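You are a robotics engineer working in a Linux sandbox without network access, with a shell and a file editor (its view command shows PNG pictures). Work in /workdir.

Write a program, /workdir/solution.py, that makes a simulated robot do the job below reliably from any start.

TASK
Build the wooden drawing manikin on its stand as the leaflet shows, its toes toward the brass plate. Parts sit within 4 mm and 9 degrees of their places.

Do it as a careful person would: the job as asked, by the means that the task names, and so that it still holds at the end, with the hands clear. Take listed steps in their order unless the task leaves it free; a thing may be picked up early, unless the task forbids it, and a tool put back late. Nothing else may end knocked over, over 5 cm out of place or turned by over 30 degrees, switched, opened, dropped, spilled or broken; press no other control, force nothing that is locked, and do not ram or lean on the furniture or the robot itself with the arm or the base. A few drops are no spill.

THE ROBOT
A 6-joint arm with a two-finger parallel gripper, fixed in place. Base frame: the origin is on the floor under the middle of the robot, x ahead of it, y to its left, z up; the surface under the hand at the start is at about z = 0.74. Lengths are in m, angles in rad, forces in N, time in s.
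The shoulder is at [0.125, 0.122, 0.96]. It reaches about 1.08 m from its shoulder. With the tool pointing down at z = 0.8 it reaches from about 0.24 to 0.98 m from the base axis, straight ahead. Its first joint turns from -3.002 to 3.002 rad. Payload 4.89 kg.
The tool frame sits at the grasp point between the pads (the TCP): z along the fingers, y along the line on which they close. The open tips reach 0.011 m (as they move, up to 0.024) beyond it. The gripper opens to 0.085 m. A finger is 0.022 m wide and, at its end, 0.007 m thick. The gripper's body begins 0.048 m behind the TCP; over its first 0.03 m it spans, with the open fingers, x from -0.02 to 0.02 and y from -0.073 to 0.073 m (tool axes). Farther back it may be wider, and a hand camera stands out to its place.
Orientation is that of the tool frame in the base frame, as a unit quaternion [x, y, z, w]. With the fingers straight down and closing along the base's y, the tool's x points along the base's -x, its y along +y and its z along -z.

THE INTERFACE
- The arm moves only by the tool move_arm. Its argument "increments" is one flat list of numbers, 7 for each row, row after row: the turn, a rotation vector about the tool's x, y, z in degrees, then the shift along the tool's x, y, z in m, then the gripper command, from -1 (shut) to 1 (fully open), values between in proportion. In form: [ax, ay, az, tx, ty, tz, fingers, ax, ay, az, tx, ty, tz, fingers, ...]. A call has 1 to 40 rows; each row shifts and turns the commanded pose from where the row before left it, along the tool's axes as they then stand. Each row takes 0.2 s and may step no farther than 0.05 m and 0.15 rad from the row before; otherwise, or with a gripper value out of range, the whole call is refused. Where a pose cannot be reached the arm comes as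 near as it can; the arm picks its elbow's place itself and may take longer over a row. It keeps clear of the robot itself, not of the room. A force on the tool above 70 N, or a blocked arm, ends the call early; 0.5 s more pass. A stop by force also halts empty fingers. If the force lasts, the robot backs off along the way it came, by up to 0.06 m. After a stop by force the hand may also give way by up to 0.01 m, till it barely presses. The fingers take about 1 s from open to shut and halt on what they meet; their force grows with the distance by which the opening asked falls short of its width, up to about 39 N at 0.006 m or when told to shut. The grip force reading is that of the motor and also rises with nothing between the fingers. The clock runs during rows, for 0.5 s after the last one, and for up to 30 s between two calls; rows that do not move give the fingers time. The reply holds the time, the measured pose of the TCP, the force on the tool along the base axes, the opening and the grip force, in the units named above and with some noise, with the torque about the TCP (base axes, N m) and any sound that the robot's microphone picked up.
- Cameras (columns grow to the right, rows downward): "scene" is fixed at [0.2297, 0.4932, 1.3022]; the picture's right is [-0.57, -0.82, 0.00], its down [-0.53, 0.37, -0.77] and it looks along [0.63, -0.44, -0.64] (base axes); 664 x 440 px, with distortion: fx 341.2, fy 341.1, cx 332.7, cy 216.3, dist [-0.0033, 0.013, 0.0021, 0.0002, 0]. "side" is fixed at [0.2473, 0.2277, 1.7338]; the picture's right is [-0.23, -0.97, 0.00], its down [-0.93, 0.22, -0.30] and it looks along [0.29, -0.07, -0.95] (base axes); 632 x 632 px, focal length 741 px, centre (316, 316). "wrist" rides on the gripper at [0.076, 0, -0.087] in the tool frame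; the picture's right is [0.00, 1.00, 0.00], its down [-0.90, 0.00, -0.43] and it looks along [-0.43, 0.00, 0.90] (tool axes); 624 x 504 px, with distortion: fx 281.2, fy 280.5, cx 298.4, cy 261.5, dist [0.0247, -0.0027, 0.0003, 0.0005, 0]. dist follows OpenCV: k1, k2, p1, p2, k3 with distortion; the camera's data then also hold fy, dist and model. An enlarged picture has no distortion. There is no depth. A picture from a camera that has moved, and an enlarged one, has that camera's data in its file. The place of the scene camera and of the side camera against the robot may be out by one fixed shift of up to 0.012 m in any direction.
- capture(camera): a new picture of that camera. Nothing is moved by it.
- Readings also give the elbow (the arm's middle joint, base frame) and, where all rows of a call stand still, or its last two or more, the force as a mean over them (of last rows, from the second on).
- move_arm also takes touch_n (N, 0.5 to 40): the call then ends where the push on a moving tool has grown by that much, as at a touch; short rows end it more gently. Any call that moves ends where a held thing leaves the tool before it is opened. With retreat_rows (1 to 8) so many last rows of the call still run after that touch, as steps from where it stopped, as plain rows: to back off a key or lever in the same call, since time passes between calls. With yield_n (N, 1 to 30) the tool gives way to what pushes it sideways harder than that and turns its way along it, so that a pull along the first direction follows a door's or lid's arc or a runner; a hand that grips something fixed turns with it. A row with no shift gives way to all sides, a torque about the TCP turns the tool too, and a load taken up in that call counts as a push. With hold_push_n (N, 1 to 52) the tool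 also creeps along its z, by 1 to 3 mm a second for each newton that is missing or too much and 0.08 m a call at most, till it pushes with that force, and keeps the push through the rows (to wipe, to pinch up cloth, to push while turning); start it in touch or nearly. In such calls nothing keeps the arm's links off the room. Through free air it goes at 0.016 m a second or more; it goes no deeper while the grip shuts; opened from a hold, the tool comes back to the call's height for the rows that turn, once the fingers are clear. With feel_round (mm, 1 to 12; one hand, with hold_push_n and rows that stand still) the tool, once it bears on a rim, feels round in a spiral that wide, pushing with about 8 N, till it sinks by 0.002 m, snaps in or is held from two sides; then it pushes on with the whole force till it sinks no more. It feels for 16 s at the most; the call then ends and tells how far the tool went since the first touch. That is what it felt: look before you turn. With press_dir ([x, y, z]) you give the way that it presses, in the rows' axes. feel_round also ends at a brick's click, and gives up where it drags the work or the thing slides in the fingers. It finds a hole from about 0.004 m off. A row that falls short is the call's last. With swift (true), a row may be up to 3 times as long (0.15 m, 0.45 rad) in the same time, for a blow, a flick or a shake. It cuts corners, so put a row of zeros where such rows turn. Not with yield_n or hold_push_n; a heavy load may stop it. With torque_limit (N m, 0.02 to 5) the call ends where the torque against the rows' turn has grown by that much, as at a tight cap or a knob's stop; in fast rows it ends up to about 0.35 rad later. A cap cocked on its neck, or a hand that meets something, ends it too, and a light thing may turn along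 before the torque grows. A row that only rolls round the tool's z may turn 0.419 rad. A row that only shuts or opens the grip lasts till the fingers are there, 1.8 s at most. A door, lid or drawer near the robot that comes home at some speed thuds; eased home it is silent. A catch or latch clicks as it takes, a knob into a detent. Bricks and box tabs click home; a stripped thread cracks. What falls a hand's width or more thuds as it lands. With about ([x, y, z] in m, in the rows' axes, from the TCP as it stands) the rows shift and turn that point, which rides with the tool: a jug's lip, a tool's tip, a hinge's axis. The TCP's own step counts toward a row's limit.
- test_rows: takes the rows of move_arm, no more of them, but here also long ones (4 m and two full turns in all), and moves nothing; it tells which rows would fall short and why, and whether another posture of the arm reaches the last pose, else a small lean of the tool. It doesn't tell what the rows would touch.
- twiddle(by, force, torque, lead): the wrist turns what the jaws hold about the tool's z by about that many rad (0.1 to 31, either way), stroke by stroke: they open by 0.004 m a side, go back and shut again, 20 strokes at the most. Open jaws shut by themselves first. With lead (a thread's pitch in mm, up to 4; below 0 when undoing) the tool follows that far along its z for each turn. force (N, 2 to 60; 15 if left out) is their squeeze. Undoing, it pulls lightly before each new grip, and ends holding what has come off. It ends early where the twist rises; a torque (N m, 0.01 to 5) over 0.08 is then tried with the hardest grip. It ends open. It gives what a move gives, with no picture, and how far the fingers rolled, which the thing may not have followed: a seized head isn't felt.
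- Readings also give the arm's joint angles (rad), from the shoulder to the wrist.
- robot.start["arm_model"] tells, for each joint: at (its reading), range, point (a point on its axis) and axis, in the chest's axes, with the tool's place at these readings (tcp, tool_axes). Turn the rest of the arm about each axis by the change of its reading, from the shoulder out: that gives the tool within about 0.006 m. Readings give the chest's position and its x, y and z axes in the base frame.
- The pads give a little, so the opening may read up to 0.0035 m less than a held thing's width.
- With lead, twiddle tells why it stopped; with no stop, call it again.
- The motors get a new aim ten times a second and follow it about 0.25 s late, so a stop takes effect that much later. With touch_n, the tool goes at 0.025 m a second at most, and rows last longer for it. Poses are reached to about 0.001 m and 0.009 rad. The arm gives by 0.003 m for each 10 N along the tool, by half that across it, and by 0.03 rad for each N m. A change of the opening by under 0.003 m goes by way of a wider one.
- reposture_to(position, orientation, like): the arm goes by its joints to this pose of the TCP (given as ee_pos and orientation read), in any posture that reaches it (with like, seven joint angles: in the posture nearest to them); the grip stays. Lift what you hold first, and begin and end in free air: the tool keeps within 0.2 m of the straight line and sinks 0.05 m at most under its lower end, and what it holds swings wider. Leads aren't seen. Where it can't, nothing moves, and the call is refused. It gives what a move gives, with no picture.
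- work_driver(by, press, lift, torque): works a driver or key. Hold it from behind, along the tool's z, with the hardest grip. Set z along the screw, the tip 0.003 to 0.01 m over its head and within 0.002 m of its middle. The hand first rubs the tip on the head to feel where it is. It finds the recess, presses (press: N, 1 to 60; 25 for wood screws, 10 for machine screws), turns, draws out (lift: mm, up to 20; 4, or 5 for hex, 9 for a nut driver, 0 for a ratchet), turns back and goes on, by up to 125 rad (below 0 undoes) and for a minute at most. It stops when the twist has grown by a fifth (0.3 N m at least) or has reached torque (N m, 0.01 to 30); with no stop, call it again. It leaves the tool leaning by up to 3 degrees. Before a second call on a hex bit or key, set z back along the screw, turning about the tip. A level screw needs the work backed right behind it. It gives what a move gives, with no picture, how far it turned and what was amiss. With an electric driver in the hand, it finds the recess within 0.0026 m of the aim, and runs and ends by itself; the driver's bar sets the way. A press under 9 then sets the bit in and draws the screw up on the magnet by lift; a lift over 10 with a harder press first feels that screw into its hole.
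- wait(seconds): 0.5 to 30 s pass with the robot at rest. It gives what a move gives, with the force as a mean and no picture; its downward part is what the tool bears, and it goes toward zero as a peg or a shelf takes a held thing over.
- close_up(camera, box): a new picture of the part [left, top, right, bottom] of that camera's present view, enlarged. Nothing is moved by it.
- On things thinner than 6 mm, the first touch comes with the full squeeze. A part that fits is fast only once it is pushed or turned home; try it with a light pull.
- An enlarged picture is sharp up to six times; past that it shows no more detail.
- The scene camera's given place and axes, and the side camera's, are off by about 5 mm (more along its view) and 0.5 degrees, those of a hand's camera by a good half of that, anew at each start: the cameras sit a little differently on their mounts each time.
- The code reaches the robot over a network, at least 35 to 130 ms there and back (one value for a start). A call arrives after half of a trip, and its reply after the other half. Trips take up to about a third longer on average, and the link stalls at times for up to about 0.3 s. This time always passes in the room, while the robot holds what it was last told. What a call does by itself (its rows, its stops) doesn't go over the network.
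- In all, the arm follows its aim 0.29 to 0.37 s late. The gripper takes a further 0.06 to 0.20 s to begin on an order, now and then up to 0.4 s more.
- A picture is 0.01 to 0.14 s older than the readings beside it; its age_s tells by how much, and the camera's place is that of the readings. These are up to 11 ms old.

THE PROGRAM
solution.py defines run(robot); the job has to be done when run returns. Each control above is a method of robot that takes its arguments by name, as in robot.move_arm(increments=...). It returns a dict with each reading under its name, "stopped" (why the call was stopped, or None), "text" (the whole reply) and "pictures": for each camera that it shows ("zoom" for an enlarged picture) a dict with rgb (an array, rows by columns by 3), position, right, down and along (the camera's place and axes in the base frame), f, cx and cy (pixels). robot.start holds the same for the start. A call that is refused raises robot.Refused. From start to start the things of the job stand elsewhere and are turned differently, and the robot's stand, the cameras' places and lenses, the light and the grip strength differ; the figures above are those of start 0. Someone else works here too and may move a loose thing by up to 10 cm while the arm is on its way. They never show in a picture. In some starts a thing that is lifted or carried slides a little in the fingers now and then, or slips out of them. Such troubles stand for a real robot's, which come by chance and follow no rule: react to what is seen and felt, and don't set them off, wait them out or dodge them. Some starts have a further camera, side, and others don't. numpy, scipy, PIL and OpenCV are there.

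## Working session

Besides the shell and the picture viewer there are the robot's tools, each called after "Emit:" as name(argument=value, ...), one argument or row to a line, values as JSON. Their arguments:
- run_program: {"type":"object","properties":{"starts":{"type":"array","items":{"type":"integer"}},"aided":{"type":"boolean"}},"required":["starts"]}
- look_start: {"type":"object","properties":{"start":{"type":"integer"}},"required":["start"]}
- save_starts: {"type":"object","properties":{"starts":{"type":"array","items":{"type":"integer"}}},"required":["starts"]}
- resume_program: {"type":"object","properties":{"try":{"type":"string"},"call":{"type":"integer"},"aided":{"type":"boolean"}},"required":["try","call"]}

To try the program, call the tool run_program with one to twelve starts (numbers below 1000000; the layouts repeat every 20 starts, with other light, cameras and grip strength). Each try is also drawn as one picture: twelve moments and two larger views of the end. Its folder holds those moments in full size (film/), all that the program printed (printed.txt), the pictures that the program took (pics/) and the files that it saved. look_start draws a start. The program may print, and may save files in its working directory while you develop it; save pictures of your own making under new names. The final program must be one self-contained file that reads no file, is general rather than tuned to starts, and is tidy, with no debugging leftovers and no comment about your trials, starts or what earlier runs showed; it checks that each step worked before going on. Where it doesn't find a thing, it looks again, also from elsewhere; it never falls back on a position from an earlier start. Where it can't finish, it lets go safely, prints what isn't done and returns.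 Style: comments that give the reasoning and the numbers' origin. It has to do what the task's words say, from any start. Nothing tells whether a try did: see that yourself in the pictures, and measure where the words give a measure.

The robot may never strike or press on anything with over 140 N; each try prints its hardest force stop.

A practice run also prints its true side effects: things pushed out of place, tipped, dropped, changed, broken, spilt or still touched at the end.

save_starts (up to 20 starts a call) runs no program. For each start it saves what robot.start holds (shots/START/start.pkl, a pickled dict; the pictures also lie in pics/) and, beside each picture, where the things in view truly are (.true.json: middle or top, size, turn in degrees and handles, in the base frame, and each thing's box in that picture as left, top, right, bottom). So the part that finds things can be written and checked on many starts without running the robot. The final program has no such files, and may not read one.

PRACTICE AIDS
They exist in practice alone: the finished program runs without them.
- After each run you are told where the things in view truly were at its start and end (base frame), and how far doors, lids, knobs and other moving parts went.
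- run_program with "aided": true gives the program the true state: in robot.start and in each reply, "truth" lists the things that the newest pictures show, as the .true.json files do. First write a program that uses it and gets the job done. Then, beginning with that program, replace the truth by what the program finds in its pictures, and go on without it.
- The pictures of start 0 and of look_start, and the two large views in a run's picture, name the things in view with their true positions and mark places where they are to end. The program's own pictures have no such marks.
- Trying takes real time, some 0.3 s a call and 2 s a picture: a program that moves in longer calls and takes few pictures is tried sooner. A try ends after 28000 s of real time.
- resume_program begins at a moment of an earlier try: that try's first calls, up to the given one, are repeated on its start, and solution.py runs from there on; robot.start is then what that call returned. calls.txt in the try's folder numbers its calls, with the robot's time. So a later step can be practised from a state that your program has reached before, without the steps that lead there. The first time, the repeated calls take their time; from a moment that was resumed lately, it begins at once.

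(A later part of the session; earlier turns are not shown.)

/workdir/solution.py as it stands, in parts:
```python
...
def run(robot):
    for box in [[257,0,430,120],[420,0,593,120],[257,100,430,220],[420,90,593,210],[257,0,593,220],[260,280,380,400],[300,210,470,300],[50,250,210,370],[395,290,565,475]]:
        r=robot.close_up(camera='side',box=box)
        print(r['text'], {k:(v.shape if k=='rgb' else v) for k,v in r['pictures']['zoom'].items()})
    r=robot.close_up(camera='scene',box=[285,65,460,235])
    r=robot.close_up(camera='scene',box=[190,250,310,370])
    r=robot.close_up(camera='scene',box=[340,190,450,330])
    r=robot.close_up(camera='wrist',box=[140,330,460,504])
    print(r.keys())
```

View /workdir/pics/a.png

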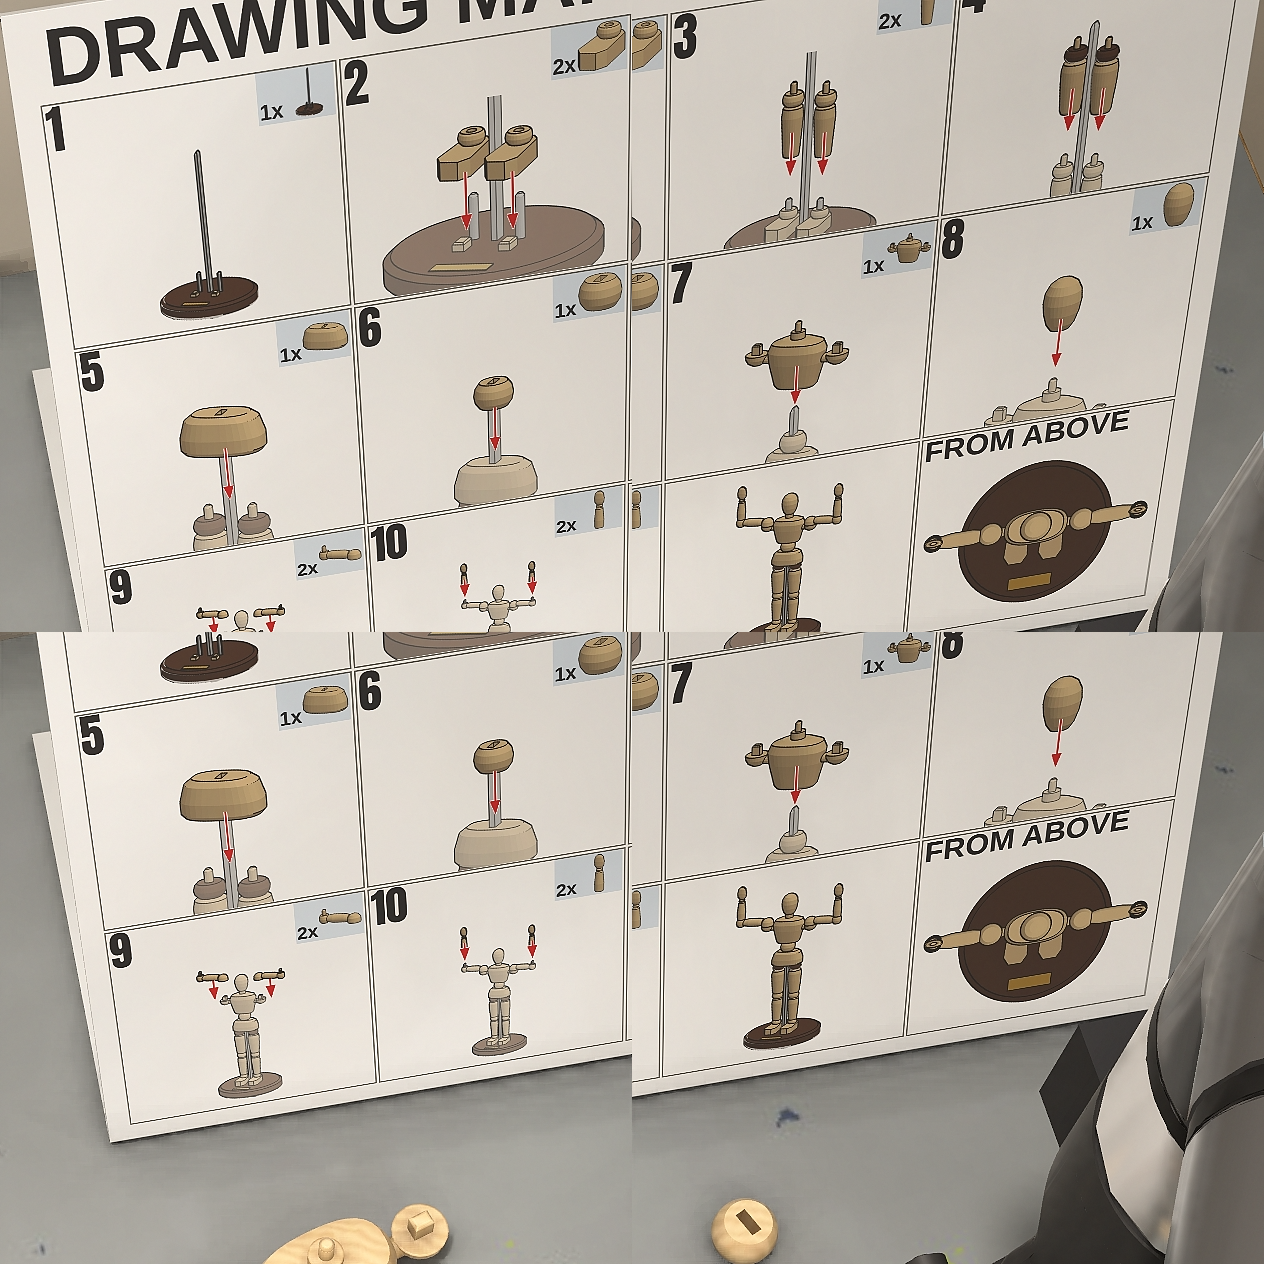

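View /workdir/pics/b.png

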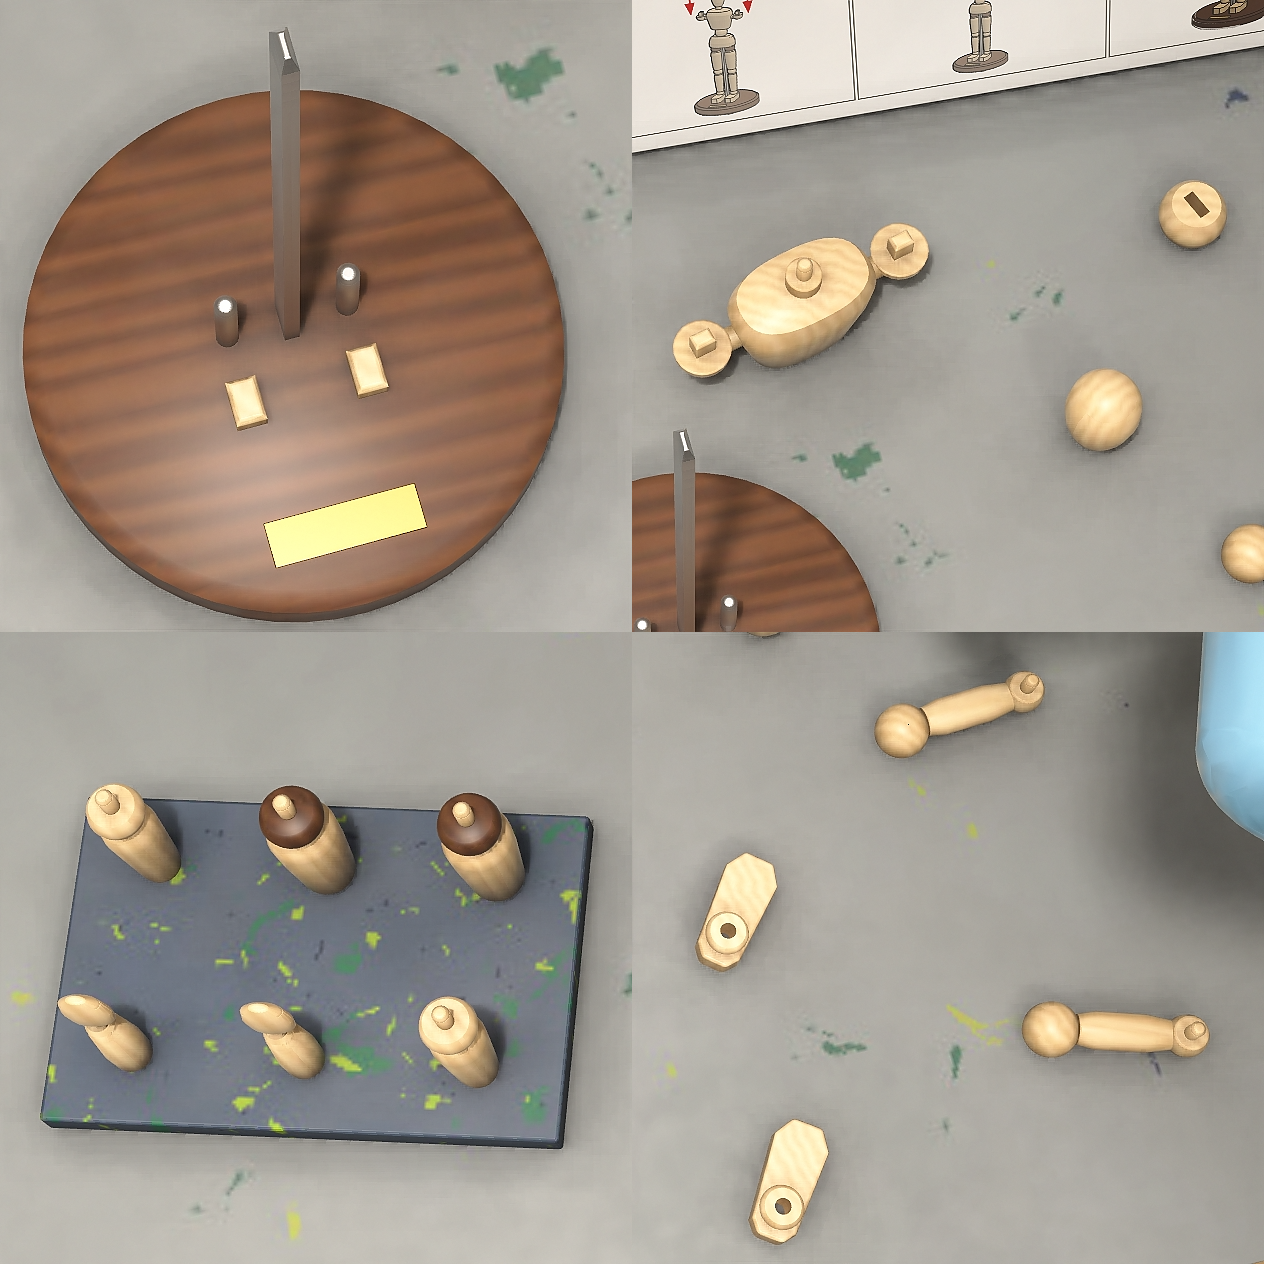

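```bash
cd /workdir; cat > tr.py <<'E'
import json,glob,pickle,numpy as np
def truth(s):
    out=[]
    for c in ['side','scene','wrist']:
        try: t=json.load(open(f'/workdir/shots/{s}/pics/000_{c}.true.json'))['things']
        except FileNotFoundError: continue
        for o in t:
            if not any(o['name']==p['name'] and o['centre']==p['centre'] for p in out): out.append(o)
    return out
E
python3 - <<'E'
from tr import *
for s in range(20):
    t=truth(s); d=pickle.load(open(f'shots/{s}/start.pkl','rb'))
    print('==',s,d['ee_pos'],d['orientation'],d['joint angles'],'chest',d['chest position'],list(d['pictures']), d['pictures']['wrist']['rgb'].shape, d['pictures']['wrist']['f'])
    print('   ','; '.join(f"{o['name'].replace('manikin ','')} {o['centre'][0]:.3f} {o['centre'][1]:.3f} {o['yaw']:.0f}" for o in t if 'manikin' in o['name'] or (o['name']=='leaflet')))
    print('   ',[ (o['foot_top_z']) for o in t if o['name']=='manikin stand'], set(o['name'] for o in t if 'manikin' not in o['name']))
E
```

```text
== 0 [0.4594, -0.0627, 1.0062] [-0.002, 1.0, -0.001, 0.0] [-0.494, -0.213, 0.0, 2.114, 1.902, 1.573, -0.496] chest [0.0, -0.0001, 0.9601] ['scene', 'wrist', 'side'] (504, 624, 3) 281.2
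    stand 0.497 0.170 -88; foot 0.431 0.043 51; foot 0.324 0.052 56; shin 0.551 0.360 -106; shin 0.651 0.457 -106; thigh 0.635 0.399 -106; thigh 0.618 0.341 -106; pelvis 0.523 -0.206 -27; waist ball 0.625 -0.061 112; chest 0.616 0.099 -75; head 0.551 -0.002 165; upper arm 0.490 -0.069 -86; forearm 0.584 0.476 -106; upper arm 0.350 -0.089 -107; forearm 0.568 0.418 -106; leaflet 0.789 -0.051 -93
    [[0.74, 0.973]] {'leaflet'}
== 1 [0.35, -0.4648, 1.044] [0.0, 1.0, 0.0, 0.0] [-1.26, 0.12, 0.0, 1.698, 1.819, 1.571, -1.26] chest [-0.0001, 0.0, 0.9601] ['scene', 'wrist', 'side'] (504, 624, 3) 281.2
    stand 0.480 -0.331 -128; foot 0.644 -0.065 111; foot 0.787 -0.152 30; shin 0.733 -0.337 -158; shin 0.870 -0.357 -158; thigh 0.814 -0.379 -158; thigh 0.759 -0.402 -158; pelvis 0.651 -0.441 91; waist ball 0.263 -0.578 75; chest 0.509 -0.488 -129; head 0.358 -0.284 -15; upper arm 0.373 -0.538 -122; forearm 0.844 -0.292 -158; upper arm 0.307 -0.467 -126; forearm 0.788 -0.314 -158; leaflet 0.570 -0.776 -138
    [[0.74, 0.973]] {'leaflet'}
== 2 [0.5347, 0.1671, 1.0663] [0.0, 1.0, 0.0, 0.0] [0.07, 0.002, 0.0, 1.766, 1.768, 1.571, 0.07] chest [-0.0002, -0.0002, 0.9602] ['scene', 'wrist', 'side'] (504, 624, 3) 281.2
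    stand 0.632 -0.243 179; foot 0.662 0.000 -173; foot 0.758 -0.046 -58; shin 0.798 -0.190 -121; shin 0.919 -0.122 -121; thigh 0.888 -0.174 -121; thigh 0.858 -0.225 -121; pelvis 0.796 -0.309 -37; waist ball 0.426 -0.244 -98; chest 0.529 -0.400 -151; head 0.542 -0.511 6; upper arm 0.486 -0.130 -141; forearm 0.859 -0.086 -121; upper arm 0.414 -0.402 -158; forearm 0.828 -0.138 -121
    [[0.74, 0.973]] set()
== 3 [0.4497, -0.3336, 1.0371] [0.0, 1.0, 0.0, 0.0] [-0.972, 0.042, 0.0, 1.801, 1.843, 1.571, -0.972] chest [-0.0, 0.0, 0.9598] ['scene', 'wrist', 'side'] (504, 624, 3) 281.2
    stand 0.423 -0.358 -44; foot 0.337 -0.166 154; foot 0.688 -0.058 -65; shin 0.485 -0.153 -165; shin 0.619 -0.190 -165; thigh 0.561 -0.205 -165; thigh 0.503 -0.220 -165; pelvis 0.638 -0.363 127; waist ball 0.475 -0.511 65; chest 0.531 -0.438 -131; head 0.282 -0.421 -172; upper arm 0.230 -0.351 -158; forearm 0.601 -0.122 -165; upper arm 0.148 -0.476 -123; forearm 0.543 -0.137 -165
    [[0.74, 0.973]] {'peg board'}
== 4 [0.4376, 0.2287, 1.0444] [0.0, 1.0, 0.0, 0.0] [0.236, -0.141, 0.0, 1.955, 1.813, 1.571, 0.236] chest [0.0001, -0.0, 0.9601] ['scene', 'wrist', 'side'] (504, 624, 3) 281.2
    stand 0.505 0.093 9; foot 0.377 0.167 -73; foot 0.585 0.381 47; shin 0.384 0.265 -99; shin 0.471 0.373 -99; thigh 0.462 0.314 -99; thigh 0.453 0.254 -99; pelvis 0.324 -0.134 129; waist ball 0.621 0.048 103; chest 0.340 0.026 -73; head 0.583 -0.099 -25; upper arm 0.513 -0.164 -125; forearm 0.402 0.384 -99; upper arm 0.411 -0.081 -90; forearm 0.393 0.324 -99
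    [[0.74, 0.973]] {'peg board'}
== 5 [0.3289, -0.3742, 1.0627] [0.0, 1.0, 0.0, 0.0] [-1.243, -0.103, 0.0, 1.873, 1.772, 1.571, -1.243] chest [0.0001, -0.0001, 0.96] ['scene', 'wrist', 'side'] (504, 624, 3) 281.2
    stand 0.611 -0.293 49; foot 0.618 -0.057 30; foot 0.474 -0.177 13; shin 0.780 -0.266 -147; shin 0.919 -0.259 -147; thigh 0.869 -0.292 -147; thigh 0.819 -0.325 -147; pelvis 0.419 -0.478 20; waist ball 0.694 -0.428 -73; chest 0.368 -0.526 -47; head 0.485 -0.344 -70; upper arm 0.392 -0.306 -129; forearm 0.881 -0.200 -147; upper arm 0.400 -0.394 -135; forearm 0.831 -0.233 -147
    [[0.74, 0.973]] set()
== 6 [0.5602, 0.0886, 1.0822] [0.0, 1.0, 0.0, 0.0] [-0.093, 0.007, 0.0, 1.721, 1.726, 1.571, -0.091] chest [0.0001, -0.0, 0.9601] ['scene', 'wrist', 'side'] (504, 624, 3) 281.2
    stand 0.476 -0.131 51; foot 0.631 0.040 109; foot 0.611 -0.245 36; shin 0.676 -0.123 -172; shin 0.805 -0.175 -172; thigh 0.745 -0.184 -172; thigh 0.686 -0.192 -172; pelvis 0.284 -0.304 -4; waist ball 0.617 -0.332 151; chest 0.376 -0.498 37; head 0.490 -0.308 19; upper arm 0.414 -0.286 -117; forearm 0.794 -0.105 -172; upper arm 0.356 -0.374 -162; forearm 0.735 -0.114 -172
    [[0.74, 0.973]] {'peg board'}
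== 7 [0.5521, -0.0971, 1.0862] [0.0, 1.0, 0.0, 0.0] [-0.466, -0.01, 0.0, 1.726, 1.716, 1.571, -0.466] chest [-0.0001, 0.0, 0.9602] ['scene', 'wrist', 'side'] (504, 624, 3) 281.2
    stand 0.529 -0.237 -61; foot 0.871 -0.213 172; foot 0.575 0.066 74; shin 0.587 -0.088 -144; shin 0.725 -0.074 -144; thigh 0.677 -0.109 -144; thigh 0.629 -0.145 -144; pelvis 0.443 -0.122 -73; waist ball 0.371 -0.204 15; chest 0.305 -0.511 156; head 0.441 -0.443 36; upper arm 0.416 -0.322 -145; forearm 0.684 -0.017 -144; upper arm 0.270 -0.235 -102; forearm 0.636 -0.053 -144
    [[0.74, 0.973]] {'peg board'}
== 8 [0.517, 0.1853, 1.0042] [0.0, 1.0, 0.0, 0.0] [0.11, 0.019, 0.0, 1.915, 1.932, 1.571, 0.11] chest [-0.0001, -0.0001, 0.9599] ['scene', 'wrist', 'side'] (504, 624, 3) 281.2
    stand 0.561 -0.305 -29; foot 0.556 -0.107 -11; foot 0.588 0.083 85; shin 0.665 -0.069 -143; shin 0.803 -0.053 -143; thigh 0.755 -0.089 -143; thigh 0.707 -0.125 -143; pelvis 0.311 -0.559 -174; waist ball 0.294 -0.460 -98; chest 0.204 -0.497 23; head 0.486 -0.204 51; upper arm 0.381 -0.354 -131; forearm 0.761 0.003 -143; upper arm 0.342 -0.294 -157; forearm 0.713 -0.033 -143
    [[0.74, 0.973]] {'peg board'}
== 9 [0.5752, -0.0078, 1.0689] [0.0, 1.0, 0.0, 0.0] [-0.279, 0.03, 0.0, 1.731, 1.761, 1.571, -0.279] chest [-0.0001, -0.0001, 0.9601] ['scene', 'wrist', 'side'] (504, 624, 3) 281.2
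    stand 0.386 0.115 150; foot 0.408 0.299 130; foot 0.667 0.429 123; shin 0.639 0.183 -80; shin 0.686 0.313 -80; thigh 0.697 0.254 -80; thigh 0.708 0.195 -80; pelvis 0.625 -0.210 97; waist ball 0.581 0.058 -31; chest 0.504 -0.143 -93; head 0.587 -0.071 144; upper arm 0.412 -0.038 -93; forearm 0.618 0.301 -80; upper arm 0.432 -0.135 -61; forearm 0.629 0.242 -80; leaflet 0.785 -0.127 -94
    [[0.74, 0.973]] {'leaflet'}
== 10 [0.4314, -0.0913, 1.0376] [0.0, 1.0, 0.0, 0.0] [-0.599, -0.297, 0.0, 2.091, 1.794, 1.571, -0.599] chest [0.0001, -0.0, 0.96] ['scene', 'wrist', 'side'] (504, 624, 3) 281.2
    stand 0.578 -0.270 -71; foot 0.618 -0.415 -8; foot 0.910 -0.291 -85; shin 0.735 -0.202 -111; shin 0.844 -0.116 -111; thigh 0.823 -0.172 -111; thigh 0.801 -0.228 -111; pelvis 0.470 -0.629 53; waist ball 0.345 -0.587 -55; chest 0.544 -0.474 -100; head 0.288 -0.489 -123; upper arm 0.419 -0.329 -170; forearm 0.779 -0.091 -111; upper arm 0.449 -0.553 -159; forearm 0.757 -0.147 -111
    [[0.74, 0.973]] set()
== 11 [0.5504, 0.1042, 1.01] [0.0, 1.0, 0.0, 0.0] [-0.061, 0.033, 0.0, 1.883, 1.916, 1.571, -0.061] chest [0.0002, 0.0, 0.9601] ['scene', 'wrist', 'side'] (504, 624, 3) 281.2
    stand 0.590 -0.281 107; foot 0.739 -0.406 112; foot 0.603 -0.025 172; shin 0.757 -0.155 -147; shin 0.896 -0.149 -147; thigh 0.846 -0.182 -147; thigh 0.795 -0.214 -147; pelvis 0.402 -0.252 -18; waist ball 0.549 -0.434 38; chest 0.669 -0.389 -132; head 0.670 -0.481 -33; upper arm 0.445 -0.373 -117; forearm 0.858 -0.090 -147; upper arm 0.362 -0.353 -100; forearm 0.808 -0.123 -147
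    [[0.74, 0.973]] set()
== 12 [0.589, 0.1419, 1.0126] [0.001, 1.0, 0.0, 0.0] [0.016, 0.141, 0.0, 1.756, 1.897, 1.571, 0.017] chest [0.0001, -0.0001, 0.96] ['scene', 'wrist', 'side'] (504, 624, 3) 281.2
    stand 0.599 -0.181 -39; foot 0.804 0.063 172; foot 0.558 -0.031 -139; shin 0.745 -0.099 -142; shin 0.883 -0.080 -142; thigh 0.836 -0.117 -142; thigh 0.788 -0.154 -142; pelvis 0.544 -0.335 -144; waist ball 0.684 -0.361 159; chest 0.404 -0.604 2; head 0.446 -0.429 8; upper arm 0.475 -0.255 -103; forearm 0.840 -0.025 -142; upper arm 0.292 -0.258 -129; forearm 0.793 -0.062 -142
    [[0.74, 0.973]] {'peg board'}
== 13 [0.2449, -0.4138, 0.9905] [0.0, 1.0, 0.0, 0.0] [-1.45, -0.068, 0.0, 2.035, 1.967, 1.571, -1.45] chest [-0.0001, -0.0, 0.9601] ['scene', 'wrist', 'side'] (504, 624, 3) 281.2
    stand 0.471 -0.451 58; foot 0.485 -0.204 -132; foot 0.241 -0.312 16; shin 0.647 -0.290 -122; shin 0.771 -0.226 -122; thigh 0.739 -0.276 -122; thigh 0.707 -0.327 -122; pelvis 0.302 -0.562 34; waist ball 0.423 -0.252 52; chest 0.617 -0.528 -47; head 0.344 -0.671 -136; upper arm 0.365 -0.308 -166; forearm 0.711 -0.188 -122; upper arm 0.175 -0.450 -139; forearm 0.679 -0.239 -122
    [[0.74, 0.973]] set()
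== 14 [0.5585, 0.0459, 1.0743] [0.0, 1.0, 0.0, 0.0] [-0.18, -0.009, 0.0, 1.754, 1.747, 1.571, -0.18] chest [0.0, -0.0001, 0.9604] ['scene', 'wrist', 'side'] (504, 624, 3) 281.2
    stand 0.528 -0.217 9; foot 0.582 0.065 175; foot 0.682 -0.011 107; shin 0.693 -0.145 -132; shin 0.825 -0.103 -132; thigh 0.785 -0.147 -132; thigh 0.745 -0.192 -132; pelvis 0.426 -0.331 -76; waist ball 0.421 -0.089 -4; chest 0.703 -0.309 -120; head 0.361 -0.498 91; upper arm 0.364 -0.277 -113; forearm 0.774 -0.056 -132; upper arm 0.264 -0.265 -118; forearm 0.733 -0.100 -132
    [[0.74, 0.973]] {'peg board'}
== 15 [0.2948, -0.5058, 1.0528] [0.0, 1.0, 0.0, 0.0] [-1.379, 0.138, 0.0, 1.653, 1.792, 1.571, -1.379] chest [-0.0001, 0.0001, 0.96] ['scene', 'wrist', 'side'] (504, 624, 3) 281.2
    stand 0.504 -0.382 -121; foot 0.592 -0.222 102; foot 0.503 -0.143 6; shin 0.647 -0.304 -135; shin 0.781 -0.269 -135; thigh 0.739 -0.311 -135; thigh 0.696 -0.353 -135; pelvis 0.427 -0.238 -138; waist ball 0.428 -0.531 119; chest 0.375 -0.447 144; head 0.336 -0.570 -44; upper arm 0.365 -0.294 -145; forearm 0.732 -0.219 -135; upper arm 0.229 -0.411 -144; forearm 0.689 -0.261 -135; leaflet 0.510 -0.734 -140
    [[0.74, 0.973]] {'leaflet'}
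== 16 [0.4088, -0.378, 1.0145] [0.0, 1.0, 0.0, 0.0] [-1.089, 0.061, 0.0, 1.841, 1.902, 1.571, -1.089] chest [0.0001, 0.0, 0.9601] ['scene', 'wrist', 'side'] (504, 624, 3) 281.2
    stand 0.574 -0.178 32; foot 0.674 0.002 -49; foot 0.459 -0.088 -79; shin 0.726 -0.134 -133; shin 0.859 -0.095 -133; thigh 0.818 -0.138 -133; thigh 0.777 -0.182 -133; pelvis 0.490 -0.379 76; waist ball 0.351 -0.120 -141; chest 0.257 -0.474 -61; head 0.428 -0.492 76; upper arm 0.415 -0.299 -117; forearm 0.808 -0.047 -133; upper arm 0.318 -0.346 -95; forearm 0.767 -0.090 -133; leaflet 0.593 -0.606 -136
    [[0.74, 0.973]] {'leaflet'}
== 17 [0.5682, -0.0755, 1.0073] [0.0, 1.0, 0.0, 0.0] [-0.412, 0.066, 0.0, 1.855, 1.922, 1.571, -0.412] chest [0.0002, 0.0, 0.9599] ['scene', 'wrist', 'side'] (504, 624, 3) 281.2
    stand 0.542 -0.141 -141; foot 0.633 -0.309 -13; foot 0.675 -0.001 177; shin 0.767 -0.211 -125; shin 0.893 -0.154 -125; thigh 0.859 -0.203 -125; thigh 0.824 -0.252 -125; pelvis 0.324 -0.366 33; waist ball 0.497 -0.268 64; chest 0.603 -0.249 -143; head 0.605 -0.381 81; upper arm 0.430 -0.218 -146; forearm 0.836 -0.113 -125; upper arm 0.473 -0.395 -98; forearm 0.802 -0.162 -125
    [[0.74, 0.973]] {'peg board'}
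== 18 [0.5941, -0.2228, 1.0548] [0.0, 1.0, 0.0, 0.0] [-0.628, 0.188, 0.0, 1.59, 1.778, 1.571, -0.628] chest [-0.0001, -0.0001, 0.9601] ['scene', 'wrist', 'side'] (504, 624, 3) 281.2
    stand 0.517 -0.390 -126; foot 0.479 -0.184 32; foot 0.568 -0.147 -177; shin 0.665 -0.314 -109; shin 0.769 -0.223 -109; thigh 0.750 -0.280 -109; thigh 0.731 -0.337 -109; pelvis 0.312 -0.561 -21; waist ball 0.410 -0.202 59; chest 0.450 -0.552 61; head 0.409 -0.311 10; upper arm 0.317 -0.371 -133; forearm 0.703 -0.200 -109; upper arm 0.221 -0.360 -134; forearm 0.684 -0.257 -109
    [[0.74, 0.973]] {'peg board'}
== 19 [0.3066, -0.3813, 1.0348] [0.0, 1.0, 0.0, 0.0] [-1.297, -0.103, 0.0, 1.948, 1.845, 1.571, -1.297] chest [0.0001, -0.0001, 0.9599] ['scene', 'wrist', 'side'] (504, 624, 3) 281.2
    stand 0.632 -0.371 50; foot 0.637 -0.131 100; foot 0.417 -0.232 -36; shin 0.755 -0.283 -114; shin 0.869 -0.203 -114; thigh 0.844 -0.258 -114; thigh 0.819 -0.312 -114; pelvis 0.561 -0.250 -78; waist ball 0.565 -0.165 -43; chest 0.364 -0.497 65; head 0.452 -0.393 -113; upper arm 0.481 -0.307 -163; forearm 0.805 -0.174 -114; upper arm 0.328 -0.406 -126; forearm 0.780 -0.229 -114
    [[0.74, 0.973]] set()
```

```bash
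cd /workdir; python3 - <<'E'
import cv2, numpy as np
from tr import *
for s in [3,4,6]:
    print([o for o in truth(s) if 'manikin' not in o['name']])
for k in range(2):
  ims=[]
  for s in range(k*10,k*10+10):
    im=cv2.imread(f'/workdir/shots/{s}/pics/000_side.png')
    print(im.shape,end='')
    im=cv2.resize(im,(400,400),interpolation=cv2.INTER_AREA)
    cv2.putText(im,str(s),(5,25),0,0.9,(0,0,255),2)
    ims.append(im)
  if k==0: A=ims
cv2.imwrite('/workdir/pics/a.png',np.vstack([np.hstack((A+ims)[i*5:i*5+5]) for i in range(4)]))
ims=[]
for s in range(20):
    im=cv2.imread(f'/workdir/shots/{s}/pics/000_wrist.png')
    im=cv2.resize(im,(400,323),interpolation=cv2.INTER_AREA)
    cv2.putText(im,str(s),(5,25),0,0.9,(0,0,255),2)
    ims.append(im)
    d=pickle.load(open(f'shots/{s}/start.pkl','rb'))
    w=d['pictures']['wrist']
    from scipy.spatial.transform import Rotation as R
    Rt=R.from_quat(d['orientation']).as_matrix()
    print(s,np.round(Rt.T@(w['position']-d['ee_pos']),4),np.round(Rt.T@w['along'],3),np.round(Rt.T@w['right'],3),w['f'],w['cx'],w['cy'],w.get('dist'),d['finger_gap'],d['arm_model']['point'][0], d['arm_model']['range'][0])
cv2.imwrite('/workdir/pics/b.png',np.vstack([np.hstack(ims[i*5:i*5+5]) for i in range(4)]))
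E
```

```text
[{'name': 'peg board', 'centre': [0.552, -0.171, 0.749], 'size': [0.18, 0.12, 0.019], 'yaw': -165.0, 'tilt': 0, 'foot_top_z': [0.74, 0.759], 'box': [139, 186, 239, 310]}]
[{'name': 'peg board', 'centre': [0.428, 0.319, 0.749], 'size': [0.18, 0.12, 0.019], 'yaw': -99.0, 'tilt': 0, 'foot_top_z': [0.74, 0.759], 'box': [361, 382, 448, 469]}]
[{'name': 'peg board', 'centre': [0.74, -0.149, 0.749], 'size': [0.18, 0.12, 0.019], 'yaw': -172.0, 'tilt': 0, 'foot_top_z': [0.74, 0.759], 'box': [142, 180, 244, 290]}]
(632, 632, 3)(632, 632, 3)(632, 632, 3)(632, 632, 3)(632, 632, 3)(632, 632, 3)(632, 632, 3)(632, 632, 3)(632, 632, 3)(632, 632, 3)(632, 632, 3)(632, 632, 3)(632, 632, 3)(632, 632, 3)(632, 632, 3)(632, 632, 3)(632, 632, 3)(632, 632, 3)(632, 632, 3)(632, 632, 3)0 [ 0.077   0.001  -0.0863] [-0.43  -0.002  0.903] [-0.001  1.     0.001] 281.2 298.4 261.5 [ 0.0247 -0.0027  0.0003  0.0005  0.    ] 0.0854 [0.06, 0.0, 0.0] [-2.96706, 2.96706]
1 [ 0.0756  0.001  -0.0862] [-0.43  -0.001  0.903] [0.001 1.    0.001] 281.2 298.4 261.5 [ 0.0247 -0.0027  0.0003  0.0005  0.    ] 0.0853 [0.06, 0.0, 0.0] [-2.96706, 2.96706]
2 [ 0.076  -0.0008 -0.0864] [-0.431 -0.001  0.902] [0.    1.    0.001] 281.2 298.4 261.5 [ 0.0247 -0.0027  0.0003  0.0005  0.    ] 0.0853 [0.06, 0.0, 0.0] [-2.96706, 2.96706]
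3 [ 0.0779  0.0003 -0.0861] [-0.431  0.     0.902] [-0.  1. -0.] 281.2 298.4 261.5 [ 0.0247 -0.0027  0.0003  0.0005  0.    ] 0.0849 [0.06, 0.0, 0.0] [-2.96706, 2.96706]
4 [ 0.0772 -0.0001 -0.0863] [-0.431 -0.     0.902] [0. 1. 0.] 281.2 298.4 261.5 [ 0.0247 -0.0027  0.0003  0.0005  0.    ] 0.0851 [0.06, 0.0, 0.0] [-2.96706, 2.96706]
5 [ 0.0752  0.0007 -0.0841] [-0.429 -0.001  0.903] [0.    1.    0.001] 281.2 298.4 261.5 [ 0.0247 -0.0027  0.0003  0.0005  0.    ] 0.085 [0.06, 0.0, 0.0] [-2.96706, 2.96706]
6 [ 0.0762 -0.0012 -0.0862] [-0.429  0.001  0.903] [ 0.     1.    -0.001] 281.2 298.4 261.5 [ 0.0247 -0.0027  0.0003  0.0005  0.    ] 0.0853 [0.06, 0.0, 0.0] [-2.96706, 2.96706]
7 [ 0.0753  0.0001 -0.0863] [-0.43  -0.     0.903] [-0.001  1.    -0.   ] 281.2 298.4 261.5 [ 0.0247 -0.0027  0.0003  0.0005  0.    ] 0.085 [0.06, 0.0, 0.0] [-2.96706, 2.96706]
8 [ 0.0771  0.0007 -0.0863] [-0.43  -0.002  0.903] [-0.002  1.     0.001] 281.2 298.4 261.5 [ 0.0247 -0.0027  0.0003  0.0005  0.    ] 0.0852 [0.06, 0.0, 0.0] [-2.96706, 2.96706]
9 [ 0.0771 -0.0005 -0.0866] [-0.432  0.001  0.902] [0.002 1.    0.   ] 281.2 298.4 261.5 [ 0.0247 -0.0027  0.0003  0.0005  0.    ] 0.0852 [0.06, 0.0, 0.0] [-2.96706, 2.96706]
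10 [ 0.0771  0.001  -0.0862] [-0.431  0.     0.902] [-0.  1. -0.] 281.2 298.4 261.5 [ 0.0247 -0.0027  0.0003  0.0005  0.    ] 0.0853 [0.06, 0.0, 0.0] [-2.96706, 2.96706]
11 [ 0.0771  0.0009 -0.0862] [-0.431  0.001  0.902] [ 0.     1.    -0.001] 281.2 298.4 261.5 [ 0.0247 -0.0027  0.0003  0.0005  0.    ] 0.0851 [0.06, 0.0, 0.0] [-2.96706, 2.96706]
12 [ 0.0772  0.0003 -0.0863] [-0.429  0.     0.903] [ 0.  1. -0.] 281.2 298.4 261.5 [ 0.0247 -0.0027  0.0003  0.0005  0.    ] 0.085 [0.06, 0.0, 0.0] [-2.96706, 2.96706]
13 [ 0.0773  0.0007 -0.0863] [-0.431 -0.     0.903] [-0.  1.  0.] 281.2 298.4 261.5 [ 0.0247 -0.0027  0.0003  0.0005  0.    ] 0.0852 [0.06, 0.0, 0.0] [-2.96706, 2.96706]
14 [ 0.0769 -0.0002 -0.0861] [-0.428 -0.002  0.904] [-0.     1.     0.001] 281.2 298.4 261.5 [ 0.0247 -0.0027  0.0003  0.0005  0.    ] 0.085 [0.06, 0.0, 0.0] [-2.96706, 2.96706]
15 [ 0.0758 -0.0003 -0.0862] [-0.431  0.001  0.902] [ 0.001  1.    -0.   ] 281.2 298.4 261.5 [ 0.0247 -0.0027  0.0003  0.0005  0.    ] 0.085 [0.06, 0.0, 0.0] [-2.96706, 2.96706]
16 [ 0.0768  0.001  -0.0861] [-0.431  0.001  0.902] [ 0.001  1.    -0.   ] 281.2 298.4 261.5 [ 0.0247 -0.0027  0.0003  0.0005  0.    ] 0.0855 [0.06, 0.0, 0.0] [-2.96706, 2.96706]
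17 [ 0.0762  0.0009 -0.0866] [-0.431 -0.     0.902] [0.    1.    0.001] 281.2 298.4 261.5 [ 0.0247 -0.0027  0.0003  0.0005  0.    ] 0.0852 [0.06, 0.0, 0.0] [-2.96706, 2.96706]
18 [ 0.0755  0.0001 -0.0864] [-0.43  -0.001  0.903] [0.    1.    0.001] 281.2 298.4 261.5 [ 0.0247 -0.0027  0.0003  0.0005  0.    ] 0.0853 [0.06, 0.0, 0.0] [-2.96706, 2.96706]
19 [ 0.0777  0.0002 -0.0864] [-0.432 -0.     0.902] [-0.001  1.     0.   ] 281.2 298.4 261.5 [ 0.0247 -0.0027  0.0003  0.0005  0.    ] 0.0851 [0.06, 0.0, 0.0] [-2.96706, 2.96706]
```

View /workdir/pics/a.png

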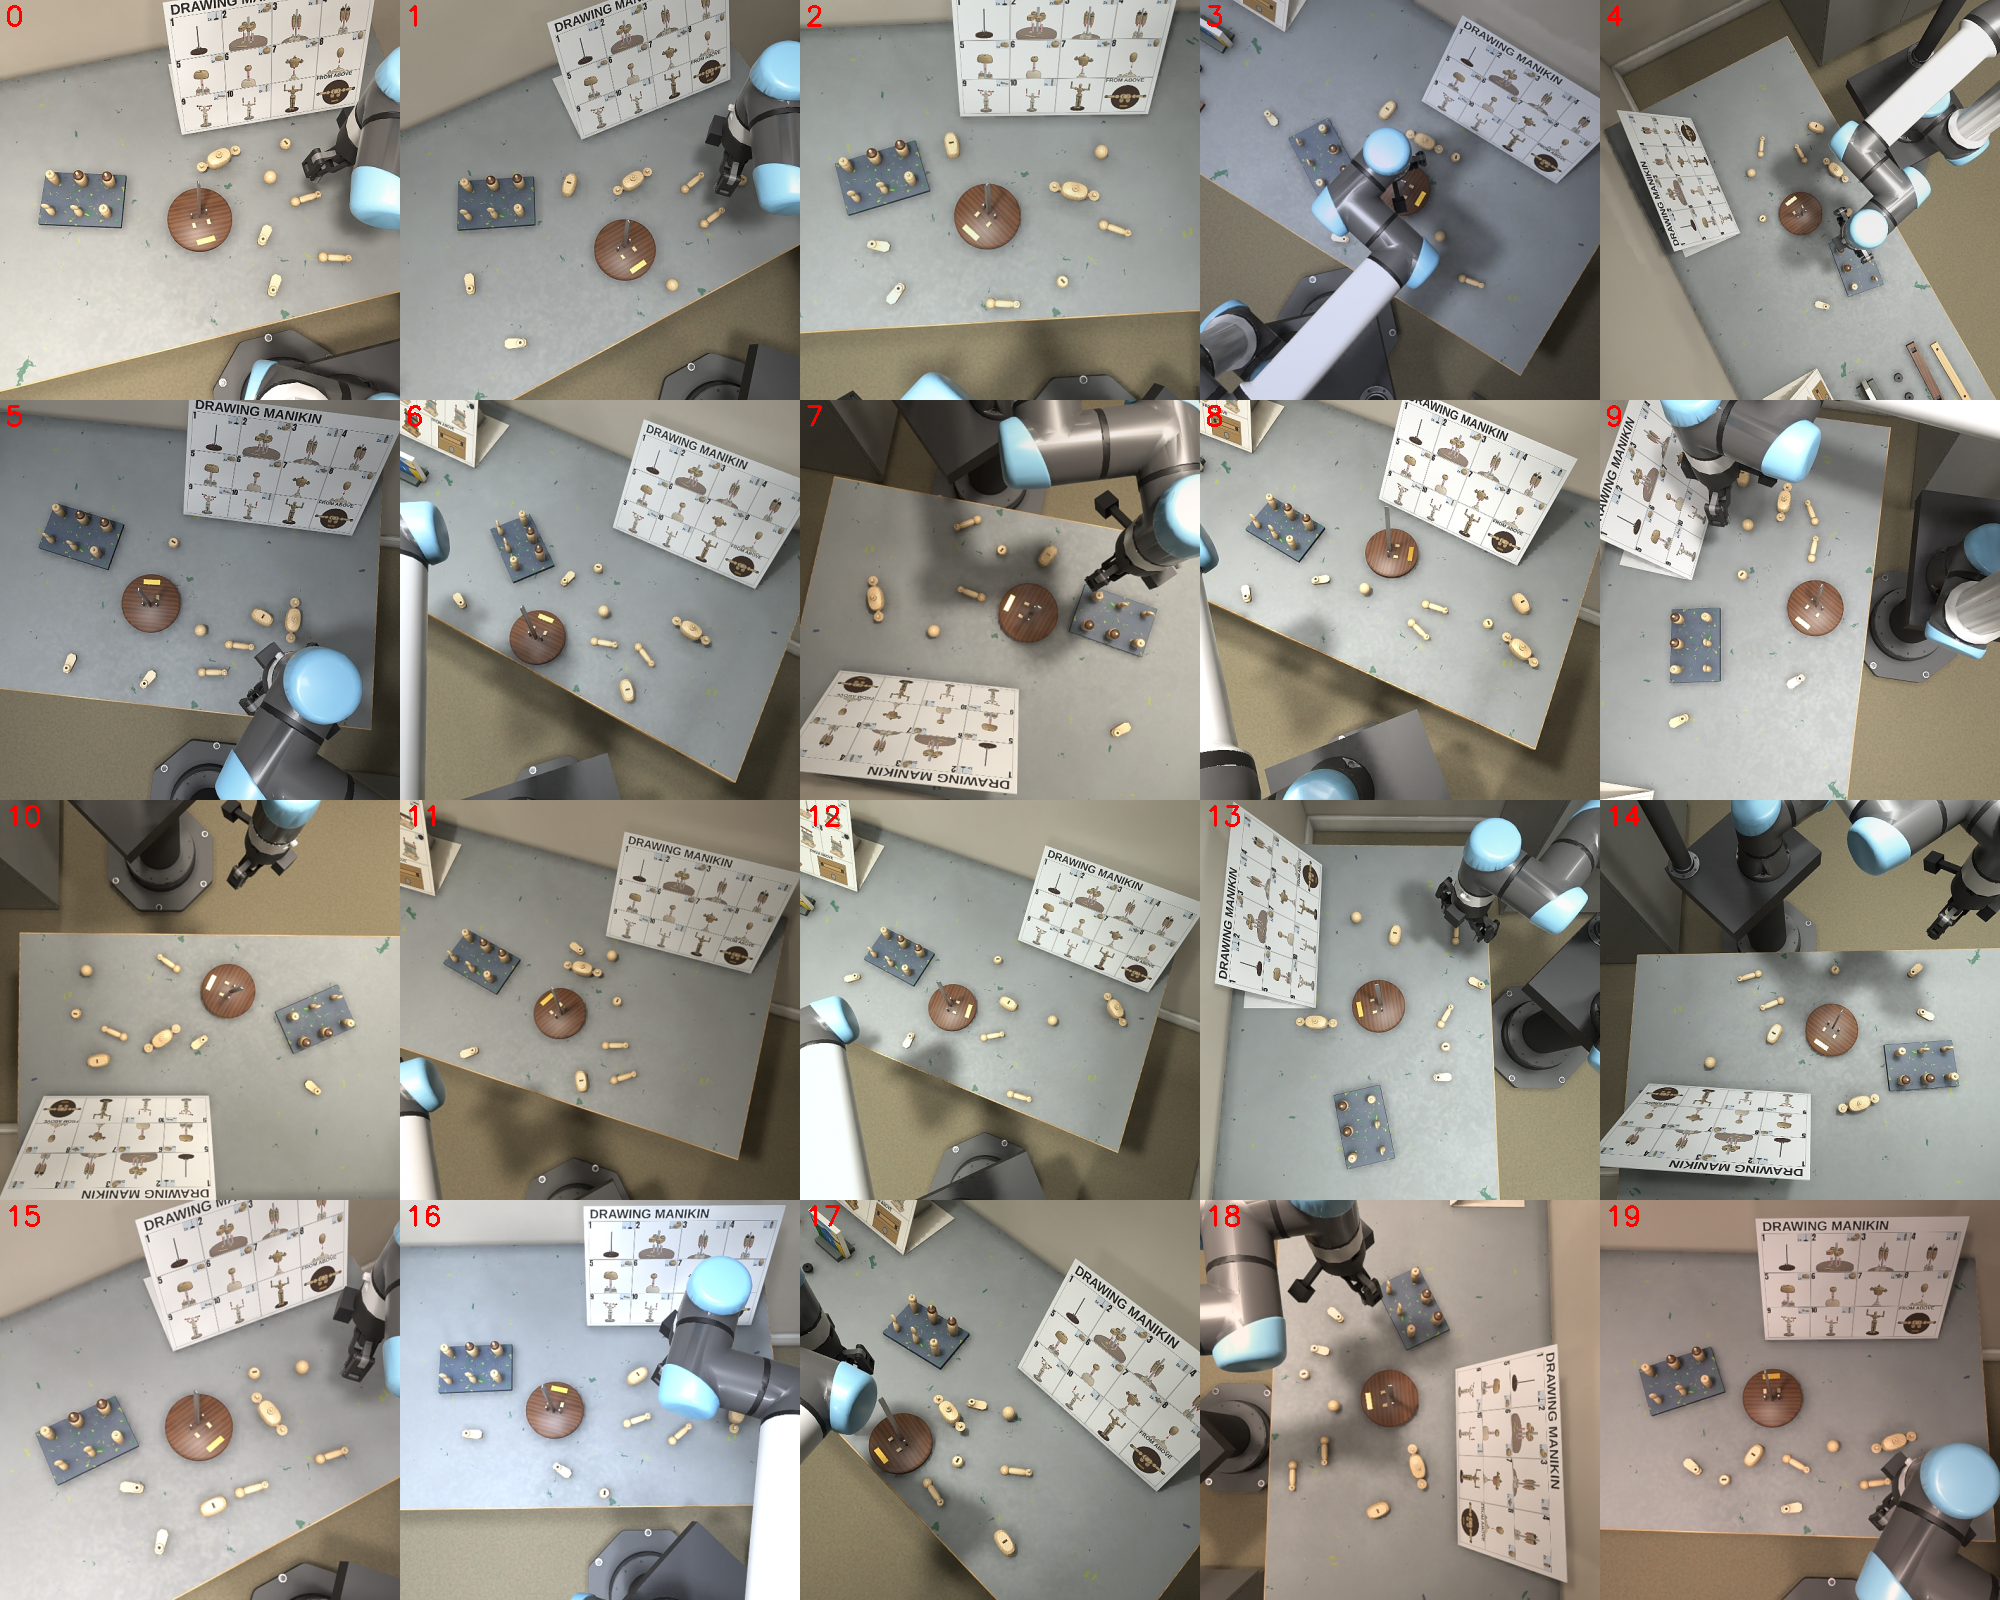

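View /workdir/pics/b.png

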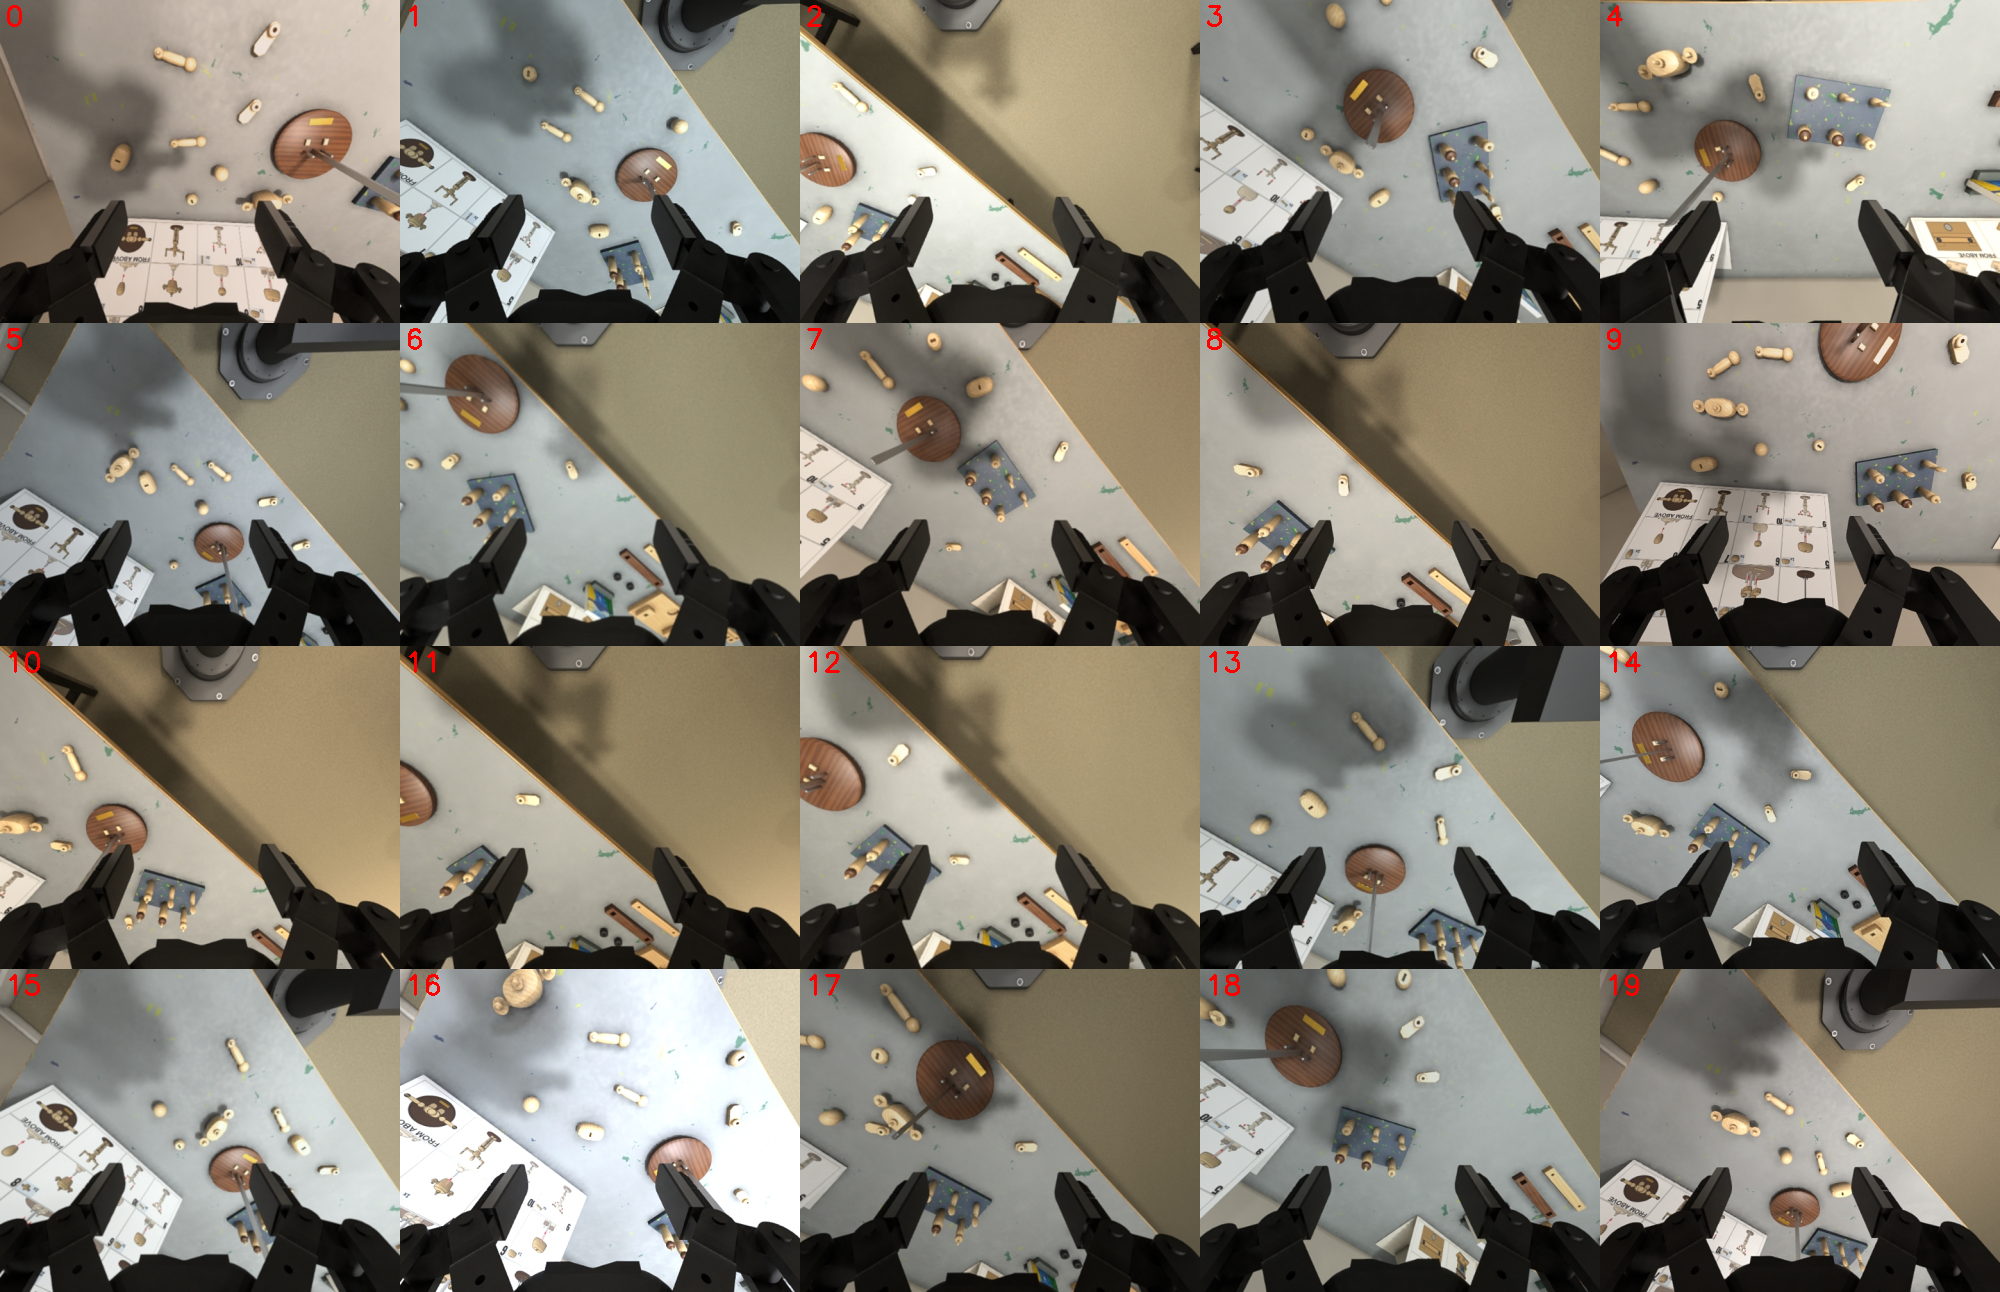

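```bash
cd /workdir; python3 - <<'E'
import cv2, numpy as np
ims=[]
for s in range(20):
    im=cv2.imread(f'/workdir/shots/{s}/pics/000_wrist.png')
    a=cv2.resize(im[295:345,160:215],None,fx=4,fy=4,interpolation=cv2.INTER_NEAREST)
    b=cv2.resize(im[295:345,385:440],None,fx=4,fy=4,interpolation=cv2.INTER_NEAREST)
    c=np.hstack([a,b]); c[80,:]=(0,0,255); c[:,140]=(0,0,255); c[:,280]=(0,0,255)
    cv2.putText(c,str(s),(5,25),0,0.9,(0,0,255),2)
    ims.append(c)
cv2.imwrite('/workdir/pics/b.png',np.vstack([np.hstack(ims[i*4:i*4+4]) for i in range(5)]))
E
```

```text
(no output)
```

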